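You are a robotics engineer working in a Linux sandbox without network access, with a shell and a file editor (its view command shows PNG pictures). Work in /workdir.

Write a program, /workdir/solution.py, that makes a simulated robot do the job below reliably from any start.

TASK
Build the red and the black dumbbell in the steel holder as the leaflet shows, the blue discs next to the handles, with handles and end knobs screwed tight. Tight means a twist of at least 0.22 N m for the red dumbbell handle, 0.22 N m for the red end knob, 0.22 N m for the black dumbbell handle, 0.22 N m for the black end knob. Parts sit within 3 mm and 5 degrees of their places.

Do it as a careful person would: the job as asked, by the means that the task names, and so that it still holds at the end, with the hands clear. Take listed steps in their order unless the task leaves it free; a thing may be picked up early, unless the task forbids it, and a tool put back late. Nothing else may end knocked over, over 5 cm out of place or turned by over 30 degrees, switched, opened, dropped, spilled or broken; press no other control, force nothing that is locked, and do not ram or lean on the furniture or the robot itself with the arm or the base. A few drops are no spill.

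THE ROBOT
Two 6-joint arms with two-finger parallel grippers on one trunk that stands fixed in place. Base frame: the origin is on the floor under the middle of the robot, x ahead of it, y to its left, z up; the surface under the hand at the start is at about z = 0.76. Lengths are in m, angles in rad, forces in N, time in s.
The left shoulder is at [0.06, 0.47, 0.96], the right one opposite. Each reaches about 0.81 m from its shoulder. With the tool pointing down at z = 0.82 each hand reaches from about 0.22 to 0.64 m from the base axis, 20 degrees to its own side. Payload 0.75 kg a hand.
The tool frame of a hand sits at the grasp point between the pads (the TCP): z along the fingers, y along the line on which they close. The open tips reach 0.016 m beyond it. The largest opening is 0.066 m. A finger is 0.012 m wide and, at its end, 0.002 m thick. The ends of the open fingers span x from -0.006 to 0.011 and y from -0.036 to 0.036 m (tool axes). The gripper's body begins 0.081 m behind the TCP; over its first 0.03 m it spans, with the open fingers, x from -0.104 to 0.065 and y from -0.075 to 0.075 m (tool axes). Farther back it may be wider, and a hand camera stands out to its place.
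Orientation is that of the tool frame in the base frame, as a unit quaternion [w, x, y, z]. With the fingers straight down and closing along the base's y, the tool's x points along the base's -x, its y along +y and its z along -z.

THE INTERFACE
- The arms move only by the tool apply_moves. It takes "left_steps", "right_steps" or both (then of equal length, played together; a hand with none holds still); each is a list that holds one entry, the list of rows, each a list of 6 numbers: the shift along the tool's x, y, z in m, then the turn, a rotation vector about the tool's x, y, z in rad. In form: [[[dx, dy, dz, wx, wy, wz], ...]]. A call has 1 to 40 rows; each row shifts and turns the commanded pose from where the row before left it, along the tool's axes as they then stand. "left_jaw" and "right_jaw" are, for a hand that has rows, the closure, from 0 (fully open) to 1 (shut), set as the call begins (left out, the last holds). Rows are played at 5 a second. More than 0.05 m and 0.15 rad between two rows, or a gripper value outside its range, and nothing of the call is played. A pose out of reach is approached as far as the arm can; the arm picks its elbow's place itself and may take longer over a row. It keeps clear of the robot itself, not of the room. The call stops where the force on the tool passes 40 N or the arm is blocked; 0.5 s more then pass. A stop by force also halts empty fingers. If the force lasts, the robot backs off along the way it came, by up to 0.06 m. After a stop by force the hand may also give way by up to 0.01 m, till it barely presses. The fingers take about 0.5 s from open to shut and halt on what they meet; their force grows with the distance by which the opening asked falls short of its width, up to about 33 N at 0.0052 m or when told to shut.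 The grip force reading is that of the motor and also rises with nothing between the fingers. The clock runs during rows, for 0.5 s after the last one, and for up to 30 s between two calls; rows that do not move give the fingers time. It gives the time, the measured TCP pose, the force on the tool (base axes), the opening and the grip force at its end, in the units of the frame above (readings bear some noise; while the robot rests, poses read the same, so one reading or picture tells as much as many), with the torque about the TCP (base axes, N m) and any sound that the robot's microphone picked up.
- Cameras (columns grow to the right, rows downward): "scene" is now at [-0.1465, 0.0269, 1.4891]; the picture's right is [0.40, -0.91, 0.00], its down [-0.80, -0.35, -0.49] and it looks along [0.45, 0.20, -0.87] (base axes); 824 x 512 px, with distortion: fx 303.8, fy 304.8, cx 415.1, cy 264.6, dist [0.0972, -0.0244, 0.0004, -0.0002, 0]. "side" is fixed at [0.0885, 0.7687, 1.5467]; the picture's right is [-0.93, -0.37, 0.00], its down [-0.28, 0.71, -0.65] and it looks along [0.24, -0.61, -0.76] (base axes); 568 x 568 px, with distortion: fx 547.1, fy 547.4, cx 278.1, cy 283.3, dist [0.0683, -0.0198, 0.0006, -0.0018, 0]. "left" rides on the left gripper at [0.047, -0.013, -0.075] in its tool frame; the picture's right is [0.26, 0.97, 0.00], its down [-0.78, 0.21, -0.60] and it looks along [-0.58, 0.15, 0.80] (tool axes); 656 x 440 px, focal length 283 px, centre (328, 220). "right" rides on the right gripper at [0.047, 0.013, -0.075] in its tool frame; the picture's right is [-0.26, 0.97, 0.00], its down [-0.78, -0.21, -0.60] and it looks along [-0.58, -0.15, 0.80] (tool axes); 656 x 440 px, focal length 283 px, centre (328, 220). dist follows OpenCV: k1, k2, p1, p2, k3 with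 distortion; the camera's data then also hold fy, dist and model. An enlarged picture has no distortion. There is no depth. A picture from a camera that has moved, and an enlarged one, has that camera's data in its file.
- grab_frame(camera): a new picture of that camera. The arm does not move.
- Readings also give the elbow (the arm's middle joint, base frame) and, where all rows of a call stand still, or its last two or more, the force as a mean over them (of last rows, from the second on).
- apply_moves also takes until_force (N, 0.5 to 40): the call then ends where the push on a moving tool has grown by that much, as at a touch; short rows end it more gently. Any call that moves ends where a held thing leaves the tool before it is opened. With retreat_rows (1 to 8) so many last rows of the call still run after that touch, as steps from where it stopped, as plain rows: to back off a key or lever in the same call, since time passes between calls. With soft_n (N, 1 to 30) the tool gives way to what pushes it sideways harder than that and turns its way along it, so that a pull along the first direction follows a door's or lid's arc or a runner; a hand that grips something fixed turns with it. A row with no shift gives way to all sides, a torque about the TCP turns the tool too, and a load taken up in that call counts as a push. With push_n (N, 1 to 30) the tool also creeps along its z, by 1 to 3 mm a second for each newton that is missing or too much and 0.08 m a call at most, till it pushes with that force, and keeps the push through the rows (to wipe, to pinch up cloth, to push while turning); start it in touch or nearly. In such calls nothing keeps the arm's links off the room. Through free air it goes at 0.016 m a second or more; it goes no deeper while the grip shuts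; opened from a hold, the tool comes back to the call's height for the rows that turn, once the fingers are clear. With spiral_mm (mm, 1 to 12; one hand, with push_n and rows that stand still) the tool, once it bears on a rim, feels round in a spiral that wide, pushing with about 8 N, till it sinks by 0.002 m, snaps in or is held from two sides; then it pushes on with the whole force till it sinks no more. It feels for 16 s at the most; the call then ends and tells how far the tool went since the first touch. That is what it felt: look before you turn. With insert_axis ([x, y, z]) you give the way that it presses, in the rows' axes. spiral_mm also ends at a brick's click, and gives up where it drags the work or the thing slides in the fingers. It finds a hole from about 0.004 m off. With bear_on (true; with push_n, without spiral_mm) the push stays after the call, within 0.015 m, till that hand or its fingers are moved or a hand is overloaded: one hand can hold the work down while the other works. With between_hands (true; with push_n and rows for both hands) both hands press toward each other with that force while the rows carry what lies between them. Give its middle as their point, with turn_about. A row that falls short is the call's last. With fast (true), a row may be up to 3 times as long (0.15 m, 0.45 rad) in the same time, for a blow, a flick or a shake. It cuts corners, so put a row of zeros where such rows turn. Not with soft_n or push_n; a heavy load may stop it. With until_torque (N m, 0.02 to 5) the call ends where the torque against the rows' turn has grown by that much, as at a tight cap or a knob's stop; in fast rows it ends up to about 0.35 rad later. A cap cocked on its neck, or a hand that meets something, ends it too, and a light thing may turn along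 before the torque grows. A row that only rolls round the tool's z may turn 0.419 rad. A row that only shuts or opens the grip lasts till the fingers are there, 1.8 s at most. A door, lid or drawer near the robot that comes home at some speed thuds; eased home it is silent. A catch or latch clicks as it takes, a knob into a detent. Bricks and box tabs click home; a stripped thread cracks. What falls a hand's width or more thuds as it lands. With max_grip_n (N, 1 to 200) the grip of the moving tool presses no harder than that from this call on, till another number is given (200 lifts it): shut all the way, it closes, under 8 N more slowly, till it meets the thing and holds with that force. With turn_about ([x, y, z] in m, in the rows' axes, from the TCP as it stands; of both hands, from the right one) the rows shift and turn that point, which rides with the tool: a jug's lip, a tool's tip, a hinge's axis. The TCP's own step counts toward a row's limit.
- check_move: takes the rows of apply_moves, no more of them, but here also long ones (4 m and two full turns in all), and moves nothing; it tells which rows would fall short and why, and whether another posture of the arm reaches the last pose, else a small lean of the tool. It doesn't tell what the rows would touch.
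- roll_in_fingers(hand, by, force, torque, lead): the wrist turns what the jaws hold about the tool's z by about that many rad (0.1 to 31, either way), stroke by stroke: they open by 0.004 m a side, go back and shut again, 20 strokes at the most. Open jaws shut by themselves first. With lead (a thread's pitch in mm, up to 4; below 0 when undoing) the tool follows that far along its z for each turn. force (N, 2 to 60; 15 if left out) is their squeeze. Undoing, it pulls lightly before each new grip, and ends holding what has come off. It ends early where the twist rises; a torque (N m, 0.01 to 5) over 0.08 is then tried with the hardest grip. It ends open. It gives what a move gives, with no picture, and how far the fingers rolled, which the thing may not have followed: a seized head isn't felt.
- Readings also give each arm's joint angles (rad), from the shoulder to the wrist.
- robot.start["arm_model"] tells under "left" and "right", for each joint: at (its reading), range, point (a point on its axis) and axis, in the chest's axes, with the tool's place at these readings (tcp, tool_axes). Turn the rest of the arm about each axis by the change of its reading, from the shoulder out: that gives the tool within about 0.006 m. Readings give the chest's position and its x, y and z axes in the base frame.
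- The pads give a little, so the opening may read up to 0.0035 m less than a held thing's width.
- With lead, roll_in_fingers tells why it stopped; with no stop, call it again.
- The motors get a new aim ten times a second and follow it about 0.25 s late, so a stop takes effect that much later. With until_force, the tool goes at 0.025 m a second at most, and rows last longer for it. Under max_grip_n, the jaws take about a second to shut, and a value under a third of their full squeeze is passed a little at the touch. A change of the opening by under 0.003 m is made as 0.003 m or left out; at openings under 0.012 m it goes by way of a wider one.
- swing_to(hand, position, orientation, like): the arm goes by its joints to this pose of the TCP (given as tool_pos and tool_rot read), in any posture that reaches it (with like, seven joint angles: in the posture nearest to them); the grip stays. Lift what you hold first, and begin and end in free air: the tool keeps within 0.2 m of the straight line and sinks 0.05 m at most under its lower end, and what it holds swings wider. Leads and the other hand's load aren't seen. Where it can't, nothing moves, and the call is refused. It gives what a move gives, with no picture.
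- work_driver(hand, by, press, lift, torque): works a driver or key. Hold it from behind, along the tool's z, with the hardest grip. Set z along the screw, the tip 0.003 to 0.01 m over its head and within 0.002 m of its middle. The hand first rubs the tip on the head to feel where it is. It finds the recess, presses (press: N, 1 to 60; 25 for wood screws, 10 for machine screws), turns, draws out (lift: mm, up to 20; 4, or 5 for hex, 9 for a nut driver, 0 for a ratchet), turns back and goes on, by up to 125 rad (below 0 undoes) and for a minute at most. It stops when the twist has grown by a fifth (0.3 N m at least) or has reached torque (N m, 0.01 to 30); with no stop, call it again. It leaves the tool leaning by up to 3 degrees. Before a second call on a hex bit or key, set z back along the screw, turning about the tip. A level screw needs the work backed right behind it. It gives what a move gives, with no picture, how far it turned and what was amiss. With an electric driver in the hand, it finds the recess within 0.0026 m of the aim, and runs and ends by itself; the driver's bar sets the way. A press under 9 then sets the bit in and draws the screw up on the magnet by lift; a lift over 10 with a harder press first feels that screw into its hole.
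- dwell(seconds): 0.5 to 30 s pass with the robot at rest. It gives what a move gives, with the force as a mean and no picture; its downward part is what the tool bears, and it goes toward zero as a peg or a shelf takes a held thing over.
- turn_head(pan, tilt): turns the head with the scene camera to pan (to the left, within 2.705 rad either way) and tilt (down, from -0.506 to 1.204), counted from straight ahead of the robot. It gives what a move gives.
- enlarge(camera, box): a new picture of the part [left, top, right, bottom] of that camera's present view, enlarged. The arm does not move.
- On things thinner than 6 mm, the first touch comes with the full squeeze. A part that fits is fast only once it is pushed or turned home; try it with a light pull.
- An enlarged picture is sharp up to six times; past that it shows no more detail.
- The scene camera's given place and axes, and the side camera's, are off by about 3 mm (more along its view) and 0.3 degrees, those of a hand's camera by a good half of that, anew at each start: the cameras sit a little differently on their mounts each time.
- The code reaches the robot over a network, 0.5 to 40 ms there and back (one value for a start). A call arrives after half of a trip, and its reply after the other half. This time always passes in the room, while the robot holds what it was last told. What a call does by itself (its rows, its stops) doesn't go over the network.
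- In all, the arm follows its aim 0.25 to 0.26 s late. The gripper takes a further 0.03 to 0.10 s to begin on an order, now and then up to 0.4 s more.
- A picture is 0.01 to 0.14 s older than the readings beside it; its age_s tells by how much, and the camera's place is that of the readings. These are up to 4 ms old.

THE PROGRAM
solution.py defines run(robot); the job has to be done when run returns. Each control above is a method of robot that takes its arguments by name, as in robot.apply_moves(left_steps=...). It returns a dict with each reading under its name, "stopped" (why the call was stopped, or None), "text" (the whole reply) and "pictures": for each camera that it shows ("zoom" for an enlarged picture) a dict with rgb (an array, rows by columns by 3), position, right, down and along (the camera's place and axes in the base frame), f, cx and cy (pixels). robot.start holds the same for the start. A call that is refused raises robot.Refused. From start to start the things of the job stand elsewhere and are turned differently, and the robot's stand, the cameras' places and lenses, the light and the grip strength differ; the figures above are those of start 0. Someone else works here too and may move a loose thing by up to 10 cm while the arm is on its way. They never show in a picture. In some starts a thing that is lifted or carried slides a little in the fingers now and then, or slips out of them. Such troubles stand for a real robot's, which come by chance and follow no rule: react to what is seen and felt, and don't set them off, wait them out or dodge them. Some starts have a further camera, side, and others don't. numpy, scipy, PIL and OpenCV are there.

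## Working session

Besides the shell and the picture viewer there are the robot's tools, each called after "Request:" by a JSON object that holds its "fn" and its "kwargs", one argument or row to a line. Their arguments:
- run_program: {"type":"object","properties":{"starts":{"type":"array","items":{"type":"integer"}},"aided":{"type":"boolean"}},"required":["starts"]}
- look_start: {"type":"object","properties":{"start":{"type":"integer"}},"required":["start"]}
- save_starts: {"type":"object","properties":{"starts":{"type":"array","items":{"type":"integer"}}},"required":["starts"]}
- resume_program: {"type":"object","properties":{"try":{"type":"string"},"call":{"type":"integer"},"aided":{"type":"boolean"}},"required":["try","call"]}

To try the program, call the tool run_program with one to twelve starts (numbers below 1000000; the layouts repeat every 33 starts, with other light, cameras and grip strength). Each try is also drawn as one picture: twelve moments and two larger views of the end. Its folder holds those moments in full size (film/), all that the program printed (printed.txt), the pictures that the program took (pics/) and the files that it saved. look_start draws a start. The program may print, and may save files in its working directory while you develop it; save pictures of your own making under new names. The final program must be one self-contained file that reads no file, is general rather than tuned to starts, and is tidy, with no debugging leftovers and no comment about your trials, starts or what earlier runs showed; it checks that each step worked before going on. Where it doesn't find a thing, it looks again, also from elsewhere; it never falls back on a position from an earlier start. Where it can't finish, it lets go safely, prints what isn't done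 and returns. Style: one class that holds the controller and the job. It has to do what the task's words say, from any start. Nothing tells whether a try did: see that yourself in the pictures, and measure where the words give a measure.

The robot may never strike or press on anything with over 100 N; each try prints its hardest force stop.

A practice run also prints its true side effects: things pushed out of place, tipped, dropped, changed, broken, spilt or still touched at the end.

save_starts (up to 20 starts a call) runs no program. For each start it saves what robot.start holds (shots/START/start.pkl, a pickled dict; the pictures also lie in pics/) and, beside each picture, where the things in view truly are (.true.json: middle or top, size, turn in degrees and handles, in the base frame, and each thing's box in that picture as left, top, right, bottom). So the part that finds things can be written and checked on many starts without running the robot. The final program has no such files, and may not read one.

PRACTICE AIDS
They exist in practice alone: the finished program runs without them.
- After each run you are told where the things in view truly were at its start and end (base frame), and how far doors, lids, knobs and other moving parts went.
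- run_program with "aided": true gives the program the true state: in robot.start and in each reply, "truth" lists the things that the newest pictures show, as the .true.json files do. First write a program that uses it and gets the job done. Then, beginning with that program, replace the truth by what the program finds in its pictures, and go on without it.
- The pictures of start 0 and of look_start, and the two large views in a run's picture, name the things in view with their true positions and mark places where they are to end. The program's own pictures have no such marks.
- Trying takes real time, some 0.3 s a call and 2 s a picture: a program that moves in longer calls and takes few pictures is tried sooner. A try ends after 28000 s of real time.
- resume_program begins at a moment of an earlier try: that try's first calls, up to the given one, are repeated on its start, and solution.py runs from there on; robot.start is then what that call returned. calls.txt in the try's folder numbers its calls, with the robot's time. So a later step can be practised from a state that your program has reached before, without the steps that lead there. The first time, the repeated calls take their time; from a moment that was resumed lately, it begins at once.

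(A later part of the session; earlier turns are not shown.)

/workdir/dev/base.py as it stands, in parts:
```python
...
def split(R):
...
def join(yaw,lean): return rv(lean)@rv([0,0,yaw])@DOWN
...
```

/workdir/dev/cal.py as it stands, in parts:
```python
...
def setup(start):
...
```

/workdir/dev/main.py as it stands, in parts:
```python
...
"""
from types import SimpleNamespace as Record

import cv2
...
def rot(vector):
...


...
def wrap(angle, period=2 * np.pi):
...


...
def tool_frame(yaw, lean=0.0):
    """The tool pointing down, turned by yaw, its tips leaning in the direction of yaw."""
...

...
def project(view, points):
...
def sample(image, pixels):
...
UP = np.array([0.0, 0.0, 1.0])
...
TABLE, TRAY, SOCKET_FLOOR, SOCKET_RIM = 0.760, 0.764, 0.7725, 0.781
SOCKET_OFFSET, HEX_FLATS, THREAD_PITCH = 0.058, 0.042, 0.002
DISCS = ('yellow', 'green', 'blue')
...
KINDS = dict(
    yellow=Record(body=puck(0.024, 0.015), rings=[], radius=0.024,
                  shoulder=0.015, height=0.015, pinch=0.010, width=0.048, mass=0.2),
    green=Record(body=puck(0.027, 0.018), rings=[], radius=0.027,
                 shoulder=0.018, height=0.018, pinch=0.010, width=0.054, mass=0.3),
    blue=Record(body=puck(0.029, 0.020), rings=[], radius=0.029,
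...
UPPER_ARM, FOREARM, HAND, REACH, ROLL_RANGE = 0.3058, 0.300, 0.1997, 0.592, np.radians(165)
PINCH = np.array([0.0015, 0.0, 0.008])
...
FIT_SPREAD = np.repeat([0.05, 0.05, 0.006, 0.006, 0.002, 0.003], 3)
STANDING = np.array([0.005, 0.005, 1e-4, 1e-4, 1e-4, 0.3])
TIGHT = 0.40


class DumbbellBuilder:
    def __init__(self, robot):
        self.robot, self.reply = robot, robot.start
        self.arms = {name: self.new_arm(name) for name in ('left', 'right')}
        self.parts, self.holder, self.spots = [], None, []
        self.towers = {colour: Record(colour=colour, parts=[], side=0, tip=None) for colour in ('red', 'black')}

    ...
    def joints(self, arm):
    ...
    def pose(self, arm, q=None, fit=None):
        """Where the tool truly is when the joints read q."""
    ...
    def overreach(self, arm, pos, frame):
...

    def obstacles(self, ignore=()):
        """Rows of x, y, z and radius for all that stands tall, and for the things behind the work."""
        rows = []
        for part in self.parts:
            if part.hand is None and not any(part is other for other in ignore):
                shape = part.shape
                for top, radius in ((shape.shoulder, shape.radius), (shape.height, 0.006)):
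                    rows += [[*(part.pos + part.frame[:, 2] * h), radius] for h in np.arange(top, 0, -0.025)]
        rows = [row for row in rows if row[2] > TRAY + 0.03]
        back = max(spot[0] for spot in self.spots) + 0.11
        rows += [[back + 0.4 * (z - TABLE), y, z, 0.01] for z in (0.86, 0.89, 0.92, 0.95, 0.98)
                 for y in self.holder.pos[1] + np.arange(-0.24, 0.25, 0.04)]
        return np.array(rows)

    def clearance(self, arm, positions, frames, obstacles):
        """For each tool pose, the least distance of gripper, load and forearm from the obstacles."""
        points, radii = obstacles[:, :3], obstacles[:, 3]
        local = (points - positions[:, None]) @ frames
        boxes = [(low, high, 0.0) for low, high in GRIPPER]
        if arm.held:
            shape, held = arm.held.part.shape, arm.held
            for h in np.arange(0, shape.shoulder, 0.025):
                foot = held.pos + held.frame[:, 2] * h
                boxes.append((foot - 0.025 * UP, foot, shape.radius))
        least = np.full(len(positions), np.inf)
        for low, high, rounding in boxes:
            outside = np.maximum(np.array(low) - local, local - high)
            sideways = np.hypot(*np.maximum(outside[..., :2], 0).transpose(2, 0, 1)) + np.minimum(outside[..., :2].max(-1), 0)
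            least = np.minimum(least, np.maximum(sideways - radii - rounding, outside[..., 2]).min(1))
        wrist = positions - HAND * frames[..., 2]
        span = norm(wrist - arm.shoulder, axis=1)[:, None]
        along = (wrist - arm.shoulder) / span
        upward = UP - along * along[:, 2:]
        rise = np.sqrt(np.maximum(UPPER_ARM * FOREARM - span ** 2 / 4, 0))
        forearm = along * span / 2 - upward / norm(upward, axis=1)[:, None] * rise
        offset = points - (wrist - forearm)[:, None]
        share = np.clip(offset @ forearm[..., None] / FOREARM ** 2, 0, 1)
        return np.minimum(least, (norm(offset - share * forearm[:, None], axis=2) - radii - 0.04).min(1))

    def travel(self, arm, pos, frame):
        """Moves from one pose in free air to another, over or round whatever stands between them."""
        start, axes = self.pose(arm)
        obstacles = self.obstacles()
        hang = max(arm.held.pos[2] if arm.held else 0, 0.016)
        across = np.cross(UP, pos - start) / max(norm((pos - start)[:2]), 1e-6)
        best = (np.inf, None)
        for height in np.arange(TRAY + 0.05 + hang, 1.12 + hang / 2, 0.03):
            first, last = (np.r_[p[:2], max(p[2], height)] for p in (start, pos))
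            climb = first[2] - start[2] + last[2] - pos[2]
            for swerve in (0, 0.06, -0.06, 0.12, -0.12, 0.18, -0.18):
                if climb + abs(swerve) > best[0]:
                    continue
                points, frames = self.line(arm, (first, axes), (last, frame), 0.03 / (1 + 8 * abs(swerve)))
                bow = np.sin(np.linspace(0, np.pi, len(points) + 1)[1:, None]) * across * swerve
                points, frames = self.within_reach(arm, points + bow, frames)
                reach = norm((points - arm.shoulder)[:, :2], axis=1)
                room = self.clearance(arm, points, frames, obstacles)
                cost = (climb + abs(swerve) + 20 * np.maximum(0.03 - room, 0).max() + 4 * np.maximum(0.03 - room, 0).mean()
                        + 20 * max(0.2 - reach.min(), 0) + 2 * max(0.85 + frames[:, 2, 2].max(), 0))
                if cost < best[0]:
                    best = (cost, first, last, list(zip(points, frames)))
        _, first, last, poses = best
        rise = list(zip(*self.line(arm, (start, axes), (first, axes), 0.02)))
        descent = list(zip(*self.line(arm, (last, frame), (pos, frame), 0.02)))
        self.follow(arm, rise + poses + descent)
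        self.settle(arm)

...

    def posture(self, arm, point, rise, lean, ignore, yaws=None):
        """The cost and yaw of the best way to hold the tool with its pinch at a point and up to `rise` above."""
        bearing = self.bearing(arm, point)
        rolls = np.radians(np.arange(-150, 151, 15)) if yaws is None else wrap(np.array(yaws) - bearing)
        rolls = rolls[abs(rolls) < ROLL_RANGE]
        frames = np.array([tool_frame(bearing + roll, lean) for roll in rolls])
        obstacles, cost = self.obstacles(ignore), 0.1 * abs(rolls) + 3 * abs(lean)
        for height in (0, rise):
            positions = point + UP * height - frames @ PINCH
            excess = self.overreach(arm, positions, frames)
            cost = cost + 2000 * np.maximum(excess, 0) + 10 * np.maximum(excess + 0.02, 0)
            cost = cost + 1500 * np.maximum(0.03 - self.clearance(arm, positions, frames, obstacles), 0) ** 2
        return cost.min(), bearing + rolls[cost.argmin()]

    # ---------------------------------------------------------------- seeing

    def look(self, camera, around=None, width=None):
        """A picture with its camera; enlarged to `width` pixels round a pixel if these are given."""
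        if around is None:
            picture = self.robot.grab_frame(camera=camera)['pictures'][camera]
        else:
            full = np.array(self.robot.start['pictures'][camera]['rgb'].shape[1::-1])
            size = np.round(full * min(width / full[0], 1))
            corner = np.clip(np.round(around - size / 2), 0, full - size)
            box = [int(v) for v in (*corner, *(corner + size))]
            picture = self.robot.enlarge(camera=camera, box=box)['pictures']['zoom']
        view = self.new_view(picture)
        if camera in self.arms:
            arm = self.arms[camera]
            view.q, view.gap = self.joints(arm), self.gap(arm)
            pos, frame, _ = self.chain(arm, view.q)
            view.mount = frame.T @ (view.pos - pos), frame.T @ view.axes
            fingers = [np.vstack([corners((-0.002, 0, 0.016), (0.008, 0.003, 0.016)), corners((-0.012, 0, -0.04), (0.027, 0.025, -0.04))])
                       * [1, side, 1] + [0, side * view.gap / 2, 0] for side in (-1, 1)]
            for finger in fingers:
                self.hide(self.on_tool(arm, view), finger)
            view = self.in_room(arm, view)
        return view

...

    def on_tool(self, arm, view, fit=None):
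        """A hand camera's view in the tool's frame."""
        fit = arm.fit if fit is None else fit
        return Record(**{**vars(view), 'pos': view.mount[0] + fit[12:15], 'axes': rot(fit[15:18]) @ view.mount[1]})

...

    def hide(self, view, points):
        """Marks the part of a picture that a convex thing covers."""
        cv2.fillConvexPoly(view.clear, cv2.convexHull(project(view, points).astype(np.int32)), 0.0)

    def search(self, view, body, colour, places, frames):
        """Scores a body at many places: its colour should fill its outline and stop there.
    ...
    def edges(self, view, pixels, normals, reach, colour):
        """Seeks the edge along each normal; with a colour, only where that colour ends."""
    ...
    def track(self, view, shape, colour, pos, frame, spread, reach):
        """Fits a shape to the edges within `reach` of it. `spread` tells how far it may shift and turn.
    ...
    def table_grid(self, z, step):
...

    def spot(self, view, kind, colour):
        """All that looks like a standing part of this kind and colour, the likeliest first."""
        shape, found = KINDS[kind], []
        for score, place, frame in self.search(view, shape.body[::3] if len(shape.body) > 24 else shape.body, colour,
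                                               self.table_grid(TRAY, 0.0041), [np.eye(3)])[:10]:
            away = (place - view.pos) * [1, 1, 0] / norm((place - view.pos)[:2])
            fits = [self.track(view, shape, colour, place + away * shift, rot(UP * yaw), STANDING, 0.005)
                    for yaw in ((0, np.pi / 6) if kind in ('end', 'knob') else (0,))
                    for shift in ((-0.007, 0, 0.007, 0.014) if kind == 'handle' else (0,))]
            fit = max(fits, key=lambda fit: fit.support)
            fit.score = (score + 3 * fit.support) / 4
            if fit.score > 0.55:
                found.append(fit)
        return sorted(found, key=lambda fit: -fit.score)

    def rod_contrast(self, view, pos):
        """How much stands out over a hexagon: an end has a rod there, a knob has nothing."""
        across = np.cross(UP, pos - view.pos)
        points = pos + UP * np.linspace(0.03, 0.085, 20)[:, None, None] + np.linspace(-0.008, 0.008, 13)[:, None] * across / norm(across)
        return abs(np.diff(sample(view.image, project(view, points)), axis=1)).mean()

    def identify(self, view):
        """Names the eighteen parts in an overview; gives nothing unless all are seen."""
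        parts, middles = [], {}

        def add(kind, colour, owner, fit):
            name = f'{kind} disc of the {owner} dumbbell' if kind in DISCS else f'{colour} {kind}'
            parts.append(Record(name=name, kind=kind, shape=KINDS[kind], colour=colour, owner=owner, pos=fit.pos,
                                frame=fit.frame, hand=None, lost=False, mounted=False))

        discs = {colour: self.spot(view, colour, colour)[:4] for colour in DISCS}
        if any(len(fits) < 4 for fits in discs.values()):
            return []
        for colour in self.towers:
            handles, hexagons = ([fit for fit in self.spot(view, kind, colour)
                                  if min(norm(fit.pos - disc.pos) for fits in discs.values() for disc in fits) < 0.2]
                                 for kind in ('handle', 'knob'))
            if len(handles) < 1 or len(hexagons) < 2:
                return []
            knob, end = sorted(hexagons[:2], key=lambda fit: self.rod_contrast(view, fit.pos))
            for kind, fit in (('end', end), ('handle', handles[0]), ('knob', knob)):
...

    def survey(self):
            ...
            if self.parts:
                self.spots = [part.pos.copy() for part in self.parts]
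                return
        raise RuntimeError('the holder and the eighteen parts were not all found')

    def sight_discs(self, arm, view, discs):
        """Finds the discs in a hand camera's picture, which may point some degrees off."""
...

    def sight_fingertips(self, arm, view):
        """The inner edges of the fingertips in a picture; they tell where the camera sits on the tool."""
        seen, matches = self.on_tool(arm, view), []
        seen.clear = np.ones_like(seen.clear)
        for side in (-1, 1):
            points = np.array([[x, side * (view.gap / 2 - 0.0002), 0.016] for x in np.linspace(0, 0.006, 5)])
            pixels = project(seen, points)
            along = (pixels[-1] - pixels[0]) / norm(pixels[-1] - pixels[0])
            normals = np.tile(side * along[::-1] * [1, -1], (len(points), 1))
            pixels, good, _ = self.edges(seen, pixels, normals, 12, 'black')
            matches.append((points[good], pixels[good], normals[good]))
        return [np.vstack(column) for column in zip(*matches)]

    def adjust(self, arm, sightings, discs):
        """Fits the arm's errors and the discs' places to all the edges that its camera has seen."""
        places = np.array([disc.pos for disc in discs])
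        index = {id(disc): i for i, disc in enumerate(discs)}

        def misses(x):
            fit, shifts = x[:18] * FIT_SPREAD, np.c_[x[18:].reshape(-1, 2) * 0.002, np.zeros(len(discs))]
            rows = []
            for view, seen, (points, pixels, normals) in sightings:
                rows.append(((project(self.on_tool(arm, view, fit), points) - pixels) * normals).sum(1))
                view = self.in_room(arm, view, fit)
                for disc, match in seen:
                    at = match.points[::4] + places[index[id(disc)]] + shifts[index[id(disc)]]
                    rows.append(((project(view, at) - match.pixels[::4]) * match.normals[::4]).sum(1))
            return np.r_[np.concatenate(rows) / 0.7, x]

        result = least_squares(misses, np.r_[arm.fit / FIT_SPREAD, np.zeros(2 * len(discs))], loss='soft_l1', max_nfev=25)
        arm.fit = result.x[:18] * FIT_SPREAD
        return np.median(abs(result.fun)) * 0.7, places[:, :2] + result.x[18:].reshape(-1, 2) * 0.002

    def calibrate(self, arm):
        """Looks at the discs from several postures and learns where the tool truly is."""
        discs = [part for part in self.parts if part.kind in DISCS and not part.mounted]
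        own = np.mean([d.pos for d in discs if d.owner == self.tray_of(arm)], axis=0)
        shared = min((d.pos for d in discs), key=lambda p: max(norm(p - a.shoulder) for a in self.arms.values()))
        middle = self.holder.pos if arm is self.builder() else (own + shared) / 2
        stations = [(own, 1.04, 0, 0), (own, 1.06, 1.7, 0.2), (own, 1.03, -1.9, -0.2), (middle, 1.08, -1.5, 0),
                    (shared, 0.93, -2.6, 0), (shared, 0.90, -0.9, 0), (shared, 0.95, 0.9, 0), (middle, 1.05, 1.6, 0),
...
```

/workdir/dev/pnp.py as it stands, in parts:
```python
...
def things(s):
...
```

```bash
cd /workdir && python3 - <<'EOF'
s=open('dev/main.py').read()
def rep(a,b):
    global s
    assert s.count(a)==1,(s.count(a),a)
    s=s.replace(a,b)
def cut(start,end,new):
    global s
    i=s.index(start); j=s.index(end,i) if end else len(s)
    s=s[:i]+new+s[j:]
rep("TIGHT = 0.40\n","""TIGHT = 0.38
LEANS = np.radians([0, 8, 14, 20, 26, 32])
""")
rep("from types import SimpleNamespace as Record\n","from itertools import combinations, permutations\nfrom types import SimpleNamespace as Record\n")
rep("self.parts, self.holder, self.spots = [], None, []","self.parts, self.holder = [], None")
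cut("    def obstacles(","    def clearance(",'''    def obstacles(self, ignore=(), above=0.0):
        """Rows of x, y, z and radius for the parts, the trays' pins and the things behind the work."""
        rows = [[*(part.slot + UP * 0.01), 0.007] for part in self.parts if norm(part.slot - part.pos) > 0.01]
        for part in self.parts:
            if not any(part is other for other in [*ignore, *(arm.held.part for arm in self.arms.values() if arm.held)]):
                shape = part.shape
                for top, radius in ((shape.shoulder, shape.radius), (shape.height, 0.006)):
                    rows += [[*(part.pos + part.frame[:, 2] * h), radius] for h in np.arange(top, 0, -0.025)]
        back = max(part.slot[0] for part in self.parts) + 0.11
        rows += [[back + 0.4 * (z - TABLE), y, z, 0.01] for z in (0.86, 0.89, 0.92, 0.95, 0.98)
                 for y in self.holder.pos[1] + np.arange(-0.24, 0.25, 0.04)]
        return np.array([row for row in rows if row[2] > above])

''')
rep("""        obstacles = self.obstacles()
        hang =""","""        obstacles = self.obstacles(above=TRAY + 0.03)
        hang =""")
cut("    def posture(","    # ---------------------------------------------------------------- seeing",'''    def posture(self, arm, point, rise, lean, obstacles, yaw=None):
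        """The cost and yaw of the best way to hold the tool with its pinch at a point and up to `rise` above.

        With a yaw, only that and its turns by a hexagon's side are tried."""
        bearing = self.bearing(arm, point)
        rolls = np.radians(np.arange(-150, 151, 15)) if yaw is None else wrap(yaw - bearing + np.arange(6) * np.pi / 3)
        rolls = rolls[abs(rolls) < ROLL_RANGE]
        frames = np.array([tool_frame(bearing + roll, lean) for roll in rolls])
        cost = 0.1 * abs(rolls) + 1.5 * lean
        for height in (0, rise):
            positions = point + UP * height - frames @ PINCH
            excess = self.overreach(arm, positions, frames)
            cost = cost + 1000 * np.maximum(excess, 0) + 20 * np.maximum(excess + 0.015, 0)
            cost = cost + 3000 * np.maximum(0.018 - self.clearance(arm, positions, frames, obstacles), 0) ** 2
        return Record(cost=cost.min(), yaw=bearing + rolls[cost.argmin()], lean=lean)

''')
rep("""            view.mount = frame.T @ (view.pos - pos), frame.T @ view.axes
""","""            view.mount = np.c_[frame.T @ view.axes, frame.T @ (view.pos - pos)]
            arm.mounts.append(view.mount)
            if around is None:
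                arm.camera = Record(mount=view.mount, f=view.f, centre=view.centre)
""")
cut("    def on_tool(","    def hide(",'''    def on_tool(self, arm, view, fit=None, mount=None):
        """A hand camera's view in the tool's frame."""
        fit, mount = arm.fit if fit is None else fit, np.mean(arm.mounts, 0) if mount is None else mount
        return Record(**{**vars(view), 'pos': mount[:, 3] + fit[12:15], 'axes': rot(fit[15:18]) @ mount[:, :3]})

    def in_room(self, arm, view, fit=None):
        """A hand camera's view in the base frame."""
        view, (pos, frame) = self.on_tool(arm, view, fit, view.mount), self.pose(arm, view.q, fit)
        view.pos, view.axes = pos + frame @ view.pos, frame @ view.axes
        return view

    def close_up(self, arm, point, size):
        """An enlarged picture by the hand's camera, `size` metres wide, round a point."""
        camera = self.in_room(arm, Record(**vars(arm.camera), q=self.joints(arm)))
        width = camera.f * size / max((point - camera.pos) @ camera.axes[:, 2], 0.05)
        return self.look(arm.name, project(camera, point), max(width, 110))

''')
cut("    def spot(","    def rod_contrast(",'''    def spot(self, view, kind, colour, places, spread=STANDING):
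        """All that looks like a standing part of this kind and colour, the likeliest first."""
        shape, found = KINDS[kind], []
        for score, place, frame in self.search(view, shape.body[::3] if len(shape.body) > 24 else shape.body, colour,
                                               places, [np.eye(3)])[:10]:
            away = (place - view.pos) * [1, 1, 0] / norm((place - view.pos)[:2])
            fits = [self.track(view, shape, colour, place + away * shift, rot(UP * yaw), spread, 0.005)
                    for yaw in ((0, np.pi / 6) if kind in ('end', 'knob') else (0,))
                    for shift in ((-0.007, 0, 0.007, 0.014) if kind == 'handle' else (0,))]
            fit = max(fits, key=lambda fit: fit.support)
            fit.score = (score + 3 * fit.support) / 4
            if fit.score > 0.55:
                found.append(fit)
        return sorted(found, key=lambda fit: -fit.score)

''')
rep("parts, middles = [], {}\n","parts, middles, grid = [], {}, self.table_grid(TRAY, 0.0041)\n")
rep("self.spot(view, colour, colour)[:4]","self.spot(view, colour, colour, grid)[:4]")
rep("self.spot(view, kind, colour)\n","self.spot(view, kind, colour, grid)\n")
rep("frame=fit.frame, hand=None, lost=False, mounted=False))","frame=fit.frame, slot=fit.pos, lost=False, mounted=False))")
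rep("""                self.spots = [part.pos.copy() for part in self.parts]
""","")
cut("    def sight_fingertips(",None,'''    def sight_fingertips(self, arm, view):
        """The inner edges of the fingertips in a picture; they tell where the camera sits on the tool."""
        seen, matches = self.on_tool(arm, view), []
        seen.clear = np.ones_like(seen.clear)
        for side in (-1, 1):
            points = np.array([[x, side * (view.gap / 2 - 0.0002), 0.016] for x in np.linspace(0, 0.006, 5)])
            pixels = project(seen, points)
            along = (pixels[-1] - pixels[0]) / norm(pixels[-1] - pixels[0])
            normals = np.tile(side * along[::-1] * [1, -1], (len(points), 1))
            pixels, good, _ = self.edges(seen, pixels, normals, 12, 'black')
            good &= sample(view.masks['black'], (pixels + normals * np.arange(4, 16)[:, None, None])).max(0) < 0.5
            matches.append((points[good], pixels[good], normals[good]))
        return [np.vstack(column) for column in zip(*matches)]

    def adjust(self, arm, sightings, discs):
        """Fits the arm's errors to all the edges that its camera has seen; gives the usual miss in pixels.

        The discs' places, and how far each colour's outline seems shrunk, are fitted along with them."""
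        index = {id(disc): i for i, disc in enumerate(discs)}

        def misses(x):
            fit, shrinks, shifts = x[:18] * FIT_SPREAD, 0.4 + 0.3 * x[18:21], x[21:].reshape(-1, 2) * 0.002
            rows = []
            for view, seen, (points, pixels, normals) in sightings:
                rows.append(((project(self.on_tool(arm, view, fit), points) - pixels) * normals).sum(1))
                view = self.in_room(arm, view, fit)
                for disc, match in seen:
                    at = match.points[::4] + disc.pos + np.r_[shifts[index[id(disc)]], 0]
                    rows.append(((project(view, at) - match.pixels[::4]) * match.normals[::4]).sum(1)
                                - shrinks[DISCS.index(disc.colour)])
            return np.r_[np.concatenate(rows) / 0.5, x]

        start = np.r_[arm.fit / FIT_SPREAD, np.zeros(3 + 2 * len(discs))]
        result = least_squares(misses, start, loss='soft_l1', max_nfev=25)
        arm.fit = result.x[:18] * FIT_SPREAD
        return np.median(abs(result.fun)) * 0.5

    def calibrate(self, arm):
        """Looks at the discs from several postures and learns where the tool truly is."""
        discs = [part for part in self.parts if part.kind in DISCS]
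        own = np.mean(sorted((disc.pos for disc in discs), key=lambda p: norm(p - arm.shoulder))[:6], axis=0)
        shared = min((disc.pos for disc in discs), key=lambda p: max(norm(p - a.shoulder) for a in self.arms.values()))
        stations = [(own, 0.36, 0, 0), (own, 0.38, 1.7, 0.2), (own, 0.35, -1.9, -0.2), ((own + shared) / 2, 0.38, -1.5, 0),
                    (shared, 0.25, -2.6, 0), (shared, 0.22, -0.9, 0), (shared, 0.33, 0.3, 0.3), ((own + shared) / 2, 0.37, 1.6, 0),
                    (own, 0.35, 2.7, 0), (own - [0.04, 0, 0], 0.22, 2.0, 0)]
        sightings = []
        for place, distance, roll, lean in stations:
            frame = tool_frame(self.bearing(arm, place) + roll, lean)
            pos = place - frame @ [0.047 - 0.3 * distance, 0, distance - 0.075]
            if self.clearance(arm, pos[None], frame[None], self.obstacles())[0] < 0.03:
                pos[2] = max(pos[2], 1.04)
            self.travel(arm, pos, frame)
            view = self.look(arm.name)
            sightings.append((view, self.sight_discs(arm, view, discs), self.sight_fingertips(arm, view)))
            if len(sightings) in (1, 3):
                self.adjust(arm, sightings, discs)
        self.adjust(arm, sightings, discs)
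        sightings = [(view, self.sight_discs(arm, view, discs), tips) for view, _, tips in sightings]
        if self.adjust(arm, sightings, discs) > 0.5 or sum(len(seen) > 0 for _, seen, _ in sightings) < 5:
            raise RuntimeError(f'the {arm.name} arm could not be calibrated')

    # ---------------------------------------------------------------- planning

    def socket(self, tower):
        """The middle of the floor of a dumbbell's socket."""
        return np.r_[(self.holder.pos + self.holder.frame[:, 0] * tower.side * SOCKET_OFFSET)[:2], SOCKET_FLOOR]

    def seat(self, tower):
        """Where a dumbbell's next part comes to lie, and how far its rod stands out over that."""
        seat, tip = self.socket(tower), SOCKET_RIM
        for part in tower.parts:
            seat, tip = seat + UP * part.shape.shoulder, max(tip, seat[2] + part.shape.height)
        return seat, tip - seat[2]

    def grip_yaw(self, part):
        """The tool's yaw at which the fingers meet a knob's flats."""
        return np.arctan2(part.frame[1, 0], part.frame[0, 0]) + np.pi / 2 if part.kind == 'knob' else None

    def around(self, place):
        """The obstacles but for those in the pile at a place."""
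        return self.obstacles([part for part in self.parts if norm((part.pos - place)[:2]) < 0.02])

    def plan(self, arm, part, start, goal, rise):
        """The best way for an arm to pick a part up at one place and to bring it down on another."""
        pinch, ends = UP * part.shape.pinch, (self.around(start), self.around(goal))
        ways = [(self.posture(arm, start + pinch, 0.03, lean, ends[0], self.grip_yaw(part)),
                 self.posture(arm, goal + pinch, rise + 0.012, lean, ends[1])) for lean in LEANS]
        grip, drop = min(ways, key=lambda way: way[0].cost + way[1].cost)
        return Record(arm=arm, cost=grip.cost + drop.cost, lean=grip.lean, yaw=grip.yaw)

    def relay_places(self, part):
        """Level places in reach of both arms: the tops of resting discs, and the tray between two empty slots."""
        resting = [other for other in self.parts if other is not part and not other.mounted and not other.lost]
        places = [other.pos + UP * other.shape.height for other in resting
                  if other.kind in DISCS and other.shape.radius > part.shape.radius - 0.003]
        places += [(one.slot + two.slot) / 2 for one, two in combinations(self.parts, 2) if norm(one.slot - two.slot) < 0.1]
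        return [place for place in places
                if all(norm((place - arm.shoulder)[:2]) < 0.64 for arm in self.arms.values())
                and all(norm((other.pos - place)[:2]) > 0.065 or other.pos[2] < place[2] - 0.01 for other in resting)]

    def route(self, part, tower):
        """The plan for the first leg of a part's way, and the place of the relay if it takes both arms."""
        seat, rise = self.seat(tower)
        direct = min((self.plan(arm, part, part.pos, seat, rise) for arm in self.arms.values()), key=lambda way: way.cost)
        options = [(direct.cost, direct, None)]
        for place in self.relay_places(part) if direct.cost > 2 else []:
            for feeder, builder in permutations(self.arms.values()):
                first = self.plan(feeder, part, part.pos, place, 0.01)
                options.append((first.cost + self.plan(builder, part, place, seat, rise).cost + 1.5, first, place))
        return min(options, key=lambda option: option[0])

    def choose(self, tower, kind):
        """Of two like discs, the one clear of the handles comes first, and the one that both arms reach last."""
        def rank(part):
            crowded = any(other.kind == 'handle' and 0 < norm(other.pos - part.pos) < 0.1 for other in self.parts)
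            return crowded, -max(norm(part.pos - arm.shoulder) for arm in self.arms.values())

        return min((part for part in self.parts if part.kind == kind and part.owner == tower.colour and not part.mounted), key=rank)
''')
open('dev/main.py','w').write(s)
EOF
cat > dev/plans.py <<'EOF'
import sys,time; sys.path.insert(0,'/workdir/dev')
from cal import *
def parts_from_truth(b,start):
    T=pnp.things(start); H=[t for t in T if 'holder' in t['name']][0]
    b.holder=Record(pos=np.r_[H['centre'][:2],TABLE],frame=rot(UP*np.radians(H['yaw'])))
    return T
if __name__=='__main__':
    T=pnp.things(19)
    for t in T: print(t)
EOF
python3 dev/plans.py | cut -c1-260
```

```text
{'name': 'steel dumbbell holder', 'centre': [0.459, 0.186, 0.77], 'size': [0.21, 0.1, 0.021], 'yaw': 152.0, 'tilt': 0, 'foot_top_z': [0.76, 0.781], 'box': [126, 29, 269, 147]}
{'name': 'red dumbbell end', 'centre': [0.495, 0.485, 0.809], 'size': [0.042, 0.048, 0.089], 'yaw': -90.0, 'tilt': 0, 'foot_top_z': [0.764, 0.853], 'box': [400, 205, 417, 238]}
{'name': 'small weight disc', 'centre': [0.335, 0.573, 0.771], 'size': [0.048, 0.047, 0.015], 'yaw': -90.0, 'tilt': 0, 'foot_top_z': [0.764, 0.779], 'box': [529, 82, 587, 133]}
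{'name': 'middle weight disc', 'centre': [0.415, -0.065, 0.773], 'size': [0.054, 0.053, 0.018], 'yaw': -90.0, 'tilt': 0, 'foot_top_z': [0.764, 0.781]}
{'name': 'large weight disc', 'centre': [0.415, 0.397, 0.774], 'size': [0.058, 0.057, 0.02], 'yaw': -90.0, 'tilt': 0, 'foot_top_z': [0.764, 0.784], 'box': [347, 122, 401, 177]}
{'name': 'large weight disc', 'centre': [0.335, 0.023, 0.774], 'size': [0.058, 0.057, 0.02], 'yaw': -90.0, 'tilt': 0, 'foot_top_z': [0.764, 0.784]}
{'name': 'middle weight disc', 'centre': [0.335, -0.153, 0.773], 'size': [0.054, 0.053, 0.018], 'yaw': -90.0, 'tilt': 0, 'foot_top_z': [0.764, 0.781]}
{'name': 'small weight disc', 'centre': [0.335, 0.485, 0.771], 'size': [0.048, 0.047, 0.015], 'yaw': -90.0, 'tilt': 0, 'foot_top_z': [0.764, 0.779], 'box': [454, 62, 509, 117]}
{'name': 'black dumbbell end', 'centre': [0.495, -0.065, 0.809], 'size': [0.042, 0.048, 0.089], 'yaw': -90.0, 'tilt': 0, 'foot_top_z': [0.764, 0.853]}
{'name': 'small weight disc', 'centre': [0.415, -0.153, 0.771], 'size': [0.048, 0.047, 0.015], 'yaw': -90.0, 'tilt': 0, 'foot_top_z': [0.764, 0.779]}
{'name': 'middle weight disc', 'centre': [0.415, 0.485, 0.773], 'size': [0.054, 0.053, 0.018], 'yaw': -90.0, 'tilt': 0, 'foot_top_z': [0.764, 0.781], 'box': [421, 139, 473, 187]}
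{'name': 'large weight disc', 'centre': [0.335, 0.397, 0.774], 'size': [0.058, 0.057, 0.02], 'yaw': -90.0, 'tilt': 0, 'foot_top_z': [0.764, 0.784], 'box': [366, 35, 432, 106]}
{'name': 'large weight disc', 'centre': [0.335, -0.065, 0.774], 'size': [0.058, 0.057, 0.02], 'yaw': -90.0, 'tilt': 0, 'foot_top_z': [0.764, 0.784]}
{'name': 'middle weight disc', 'centre': [0.415, 0.573, 0.773], 'size': [0.054, 0.053, 0.018], 'yaw': -90.0, 'tilt': 0, 'foot_top_z': [0.764, 0.781], 'box': [488, 153, 542, 199]}
{'name': 'small weight disc', 'centre': [0.415, 0.023, 0.771], 'size': [0.048, 0.047, 0.015], 'yaw': -90.0, 'tilt': 0, 'foot_top_z': [0.764, 0.779], 'box': [0, 52, 28, 104]}
{'name': 'red dumbbell handle', 'centre': [0.495, 0.573, 0.86], 'size': [0.04, 0.04, 0.191], 'yaw': -90.0, 'tilt': 0, 'foot_top_z': [0.764, 0.955], 'box': [507, 296, 586, 365]}
```

```bash
cd /workdir && cat > dev/plans.py <<'EOF'
import sys,time; sys.path.insert(0,'/workdir/dev')
from cal import *
def parts_from_truth(b,start):
    T=pnp.things(start); H=[t for t in T if 'holder' in t['name']][0]
    b.holder=Record(pos=np.r_[H['centre'][:2],TABLE],frame=rot(UP*np.radians(H['yaw'])))
    P=[]
    def add(kind,colour,owner,xy,yaw): 
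        p=np.r_[xy[:2],TRAY]; P.append(Record(name=f'{owner} {kind}',kind=kind,shape=KINDS[kind],colour=colour,owner=owner,pos=p,slot=p,frame=rot(UP*yaw),lost=False,mounted=False))
    ends={c:[t for t in T if t['name']==c+' dumbbell end'] for c in('red','black')}
    if not all(ends.values()): return None
    for c in ends:
        e=ends[c][0]; yaw=np.radians(e['yaw']); row=rot(UP*yaw)[:,0]; p=np.array(e['centre']); row=row*np.sign(row@(p-b.holder.pos))
        if abs(row[1])<.8: print('row?',row)
        add('end',c,c,p,yaw); add('handle',c,c,p+row*.088,yaw); add('knob',c,c,p-row*.088,yaw)
    for t in T:
        if 'disc' in t['name']:
            k=dict(small='yellow',middle='green',large='blue')[t['name'].split()[0]]
            add(k,k,min(ends,key=lambda c:norm(np.array(ends[c][0]['centre'])-t['centre'])),np.array(t['centre']),0)
    b.parts=P; return len(P)==18
if __name__=='__main__':
  for start in map(int,sys.argv[1:]) if sys.argv[1:] else range(33):
    b=setup(start)
    if not parts_from_truth(b,start): print(start,'incomplete',len(b.parts)); continue
    s=np.sign(b.holder.frame[1,0]); b.towers['red'].side=s; b.towers['black'].side=-s; out=[]; t0=time.time()
    for kind in LEAFLET:
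        for tw in b.towers.values():
            part=b.choose(tw,kind); cost,way,place=b.route(part,tw); o=f'{tw.colour[0]}{kind[:2]}'
            if place is not None:
                o+=f"[{way.arm.name[0]}{np.degrees(way.lean):.0f} {way.cost:.1f}{'^' if place[2]>.77 else '_'}]"; part.pos=place; cost,way,place=b.route(part,tw)
                if place is not None: o+='AGAIN'
            o+=f'{way.arm.name[0]}{np.degrees(way.lean):.0f} {cost:.1f}'
            if cost>1.2 or '[' in o and float(o.split(' ')[1][:3])>1.2 or sys.argv[1:]: out.append(o)
            part.pos=b.seat(tw)[0]; part.mounted=True; tw.parts.append(part)
    print(start,' | '.join(out),'t%.0f'%(time.time()-t0))
EOF
python3 dev/plans.py 0 19; python3 dev/plans.py
```

```text
0 renl0 0.3 | benr26 1.6 | ryel0 0.0 | byel0 0.4 | rgrl0 0.0 | bgrr26 1.4 | rbll0 0.0 | bbll14 0.9 | rhal0 0.0 | bha[r0 0.0^]l0 0.1 | rbll0 0.0 | bbll0 0.0 | rgrl0 0.0 | bgrl26 1.4 | ryel0 0.0 | bye[r0 0.0_]l8 0.4 | rknl0 0.0 | bkn[r8 0.4_]l8 0.4 t2
19 renl0 0.3 | benl32 2.0 | ryel0 0.0 | byel0 0.1 | rgrl0 0.1 | bgrl32 1.9 | rbll0 0.0 | bbll8 0.4 | rhal0 0.0 | bha[r8 0.4^]l8 0.5 | rbll0 0.0 | bbll14 0.8 | rgrl0 0.0 | bgrl20 1.0 | ryel0 0.0 | bye[r0 0.0_]l14 0.8 | rknl0 0.0 | bknl20 1.2 t2
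0 benr26 1.6 | bgrr26 1.4 | bgrl26 1.4 t2
1 bgrr32 2.0 | bgrl26 1.4 t2
row? [ 1.   -0.02  0.  ]
2 bgrl26 3.4 t3
3 benr32 1.9 | bgrr32 1.8 | bgrl32 1.7 t2
4 ryel32 2.0 | rknr32 2.2 t3
5 renl20 1.4 | rhal26 1.4 | rgrl32 1.7 | rknl32 1.7 t1
6 bgrl26 1.4 t3
7 benr26 1.6 | bgrr26 1.5 | bgrl26 1.4 | bknl26 1.5 t2
8 benr32 1.8 | bgrr32 1.7 | bgrl26 1.4 | bknl26 1.6 t2
9 benr26 1.6 | bgrr26 1.5 | bgrl26 1.6 t2
10 benr26 1.5 | bgrr26 1.4 | bgrl26 1.4 | bknl26 1.5 t2
11 renl20 1.4 | rhal26 1.4 | rgrl32 1.7 | rknl32 1.7 t1
12 benr20 1.4 | bhar32 1.7 t2
13 benl32 2.0 | bgrl32 1.9 | bknl32 1.8 t2
14 benr26 1.5 | bgrr26 1.4 | bhar32 1.9 | bgrl26 1.4 t2
15 benr32 1.8 | bgrr32 1.7 | bgrl26 1.4 | bknl26 1.5 t2
16 benr26 1.8 | bgrr26 1.6 | bgrl32 1.7 | bknl32 1.8 t2
17 benl32 2.0 | bgrl32 1.8 | bknl32 2.6 t3
18 benr32 1.8 | bgrr26 1.6 | bgrl26 1.4 | bknl32 1.8 t2
19 benl32 2.0 | bgrl32 1.9 t2
20 benr26 1.5 | bgrr20 1.2 | bhar32 1.7 | bgrl26 1.4 | bknl32 1.8 t1
21 benl32 2.0 | bgrl32 1.8 | bknl26 1.5 t2
22 benr20 1.4 | bhar26 1.6 | bgrl26 1.4 | byer32 1.9 | bknr32 2.0 t1
23 benr32 1.8 | bgrr32 1.7 | bgrl26 1.4 | bknl26 1.5 t2
row? [-0.62 -0.79 -0.  ]
24 bgrl26 1.4 t3
25 ryer26 1.7 | rknr26 2.3 t2
26 benl32 2.0 | bgrl32 1.9 | bknl20 1.3 t2
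27 bgrl32 1.8 t2
28 benl32 2.0 | bgrl32 1.9 | bkn[r32 2.3_]l0 0.1 t3
row? [ 0.97  0.22 -0.  ]
29 renl26 1.5 | ryel20 1.4 | rgrl26 1.4 | rhal32 1.8 | bknr0 1.3 t2
30 renl20 1.4 | rhal26 1.5 | rgrl32 1.8 | rknl32 1.9 t1
31 benl32 2.0 | bgrl32 1.9 | bknl32 1.8 t2
row? [ 0.75 -0.66 -0.  ]
32  t3
```

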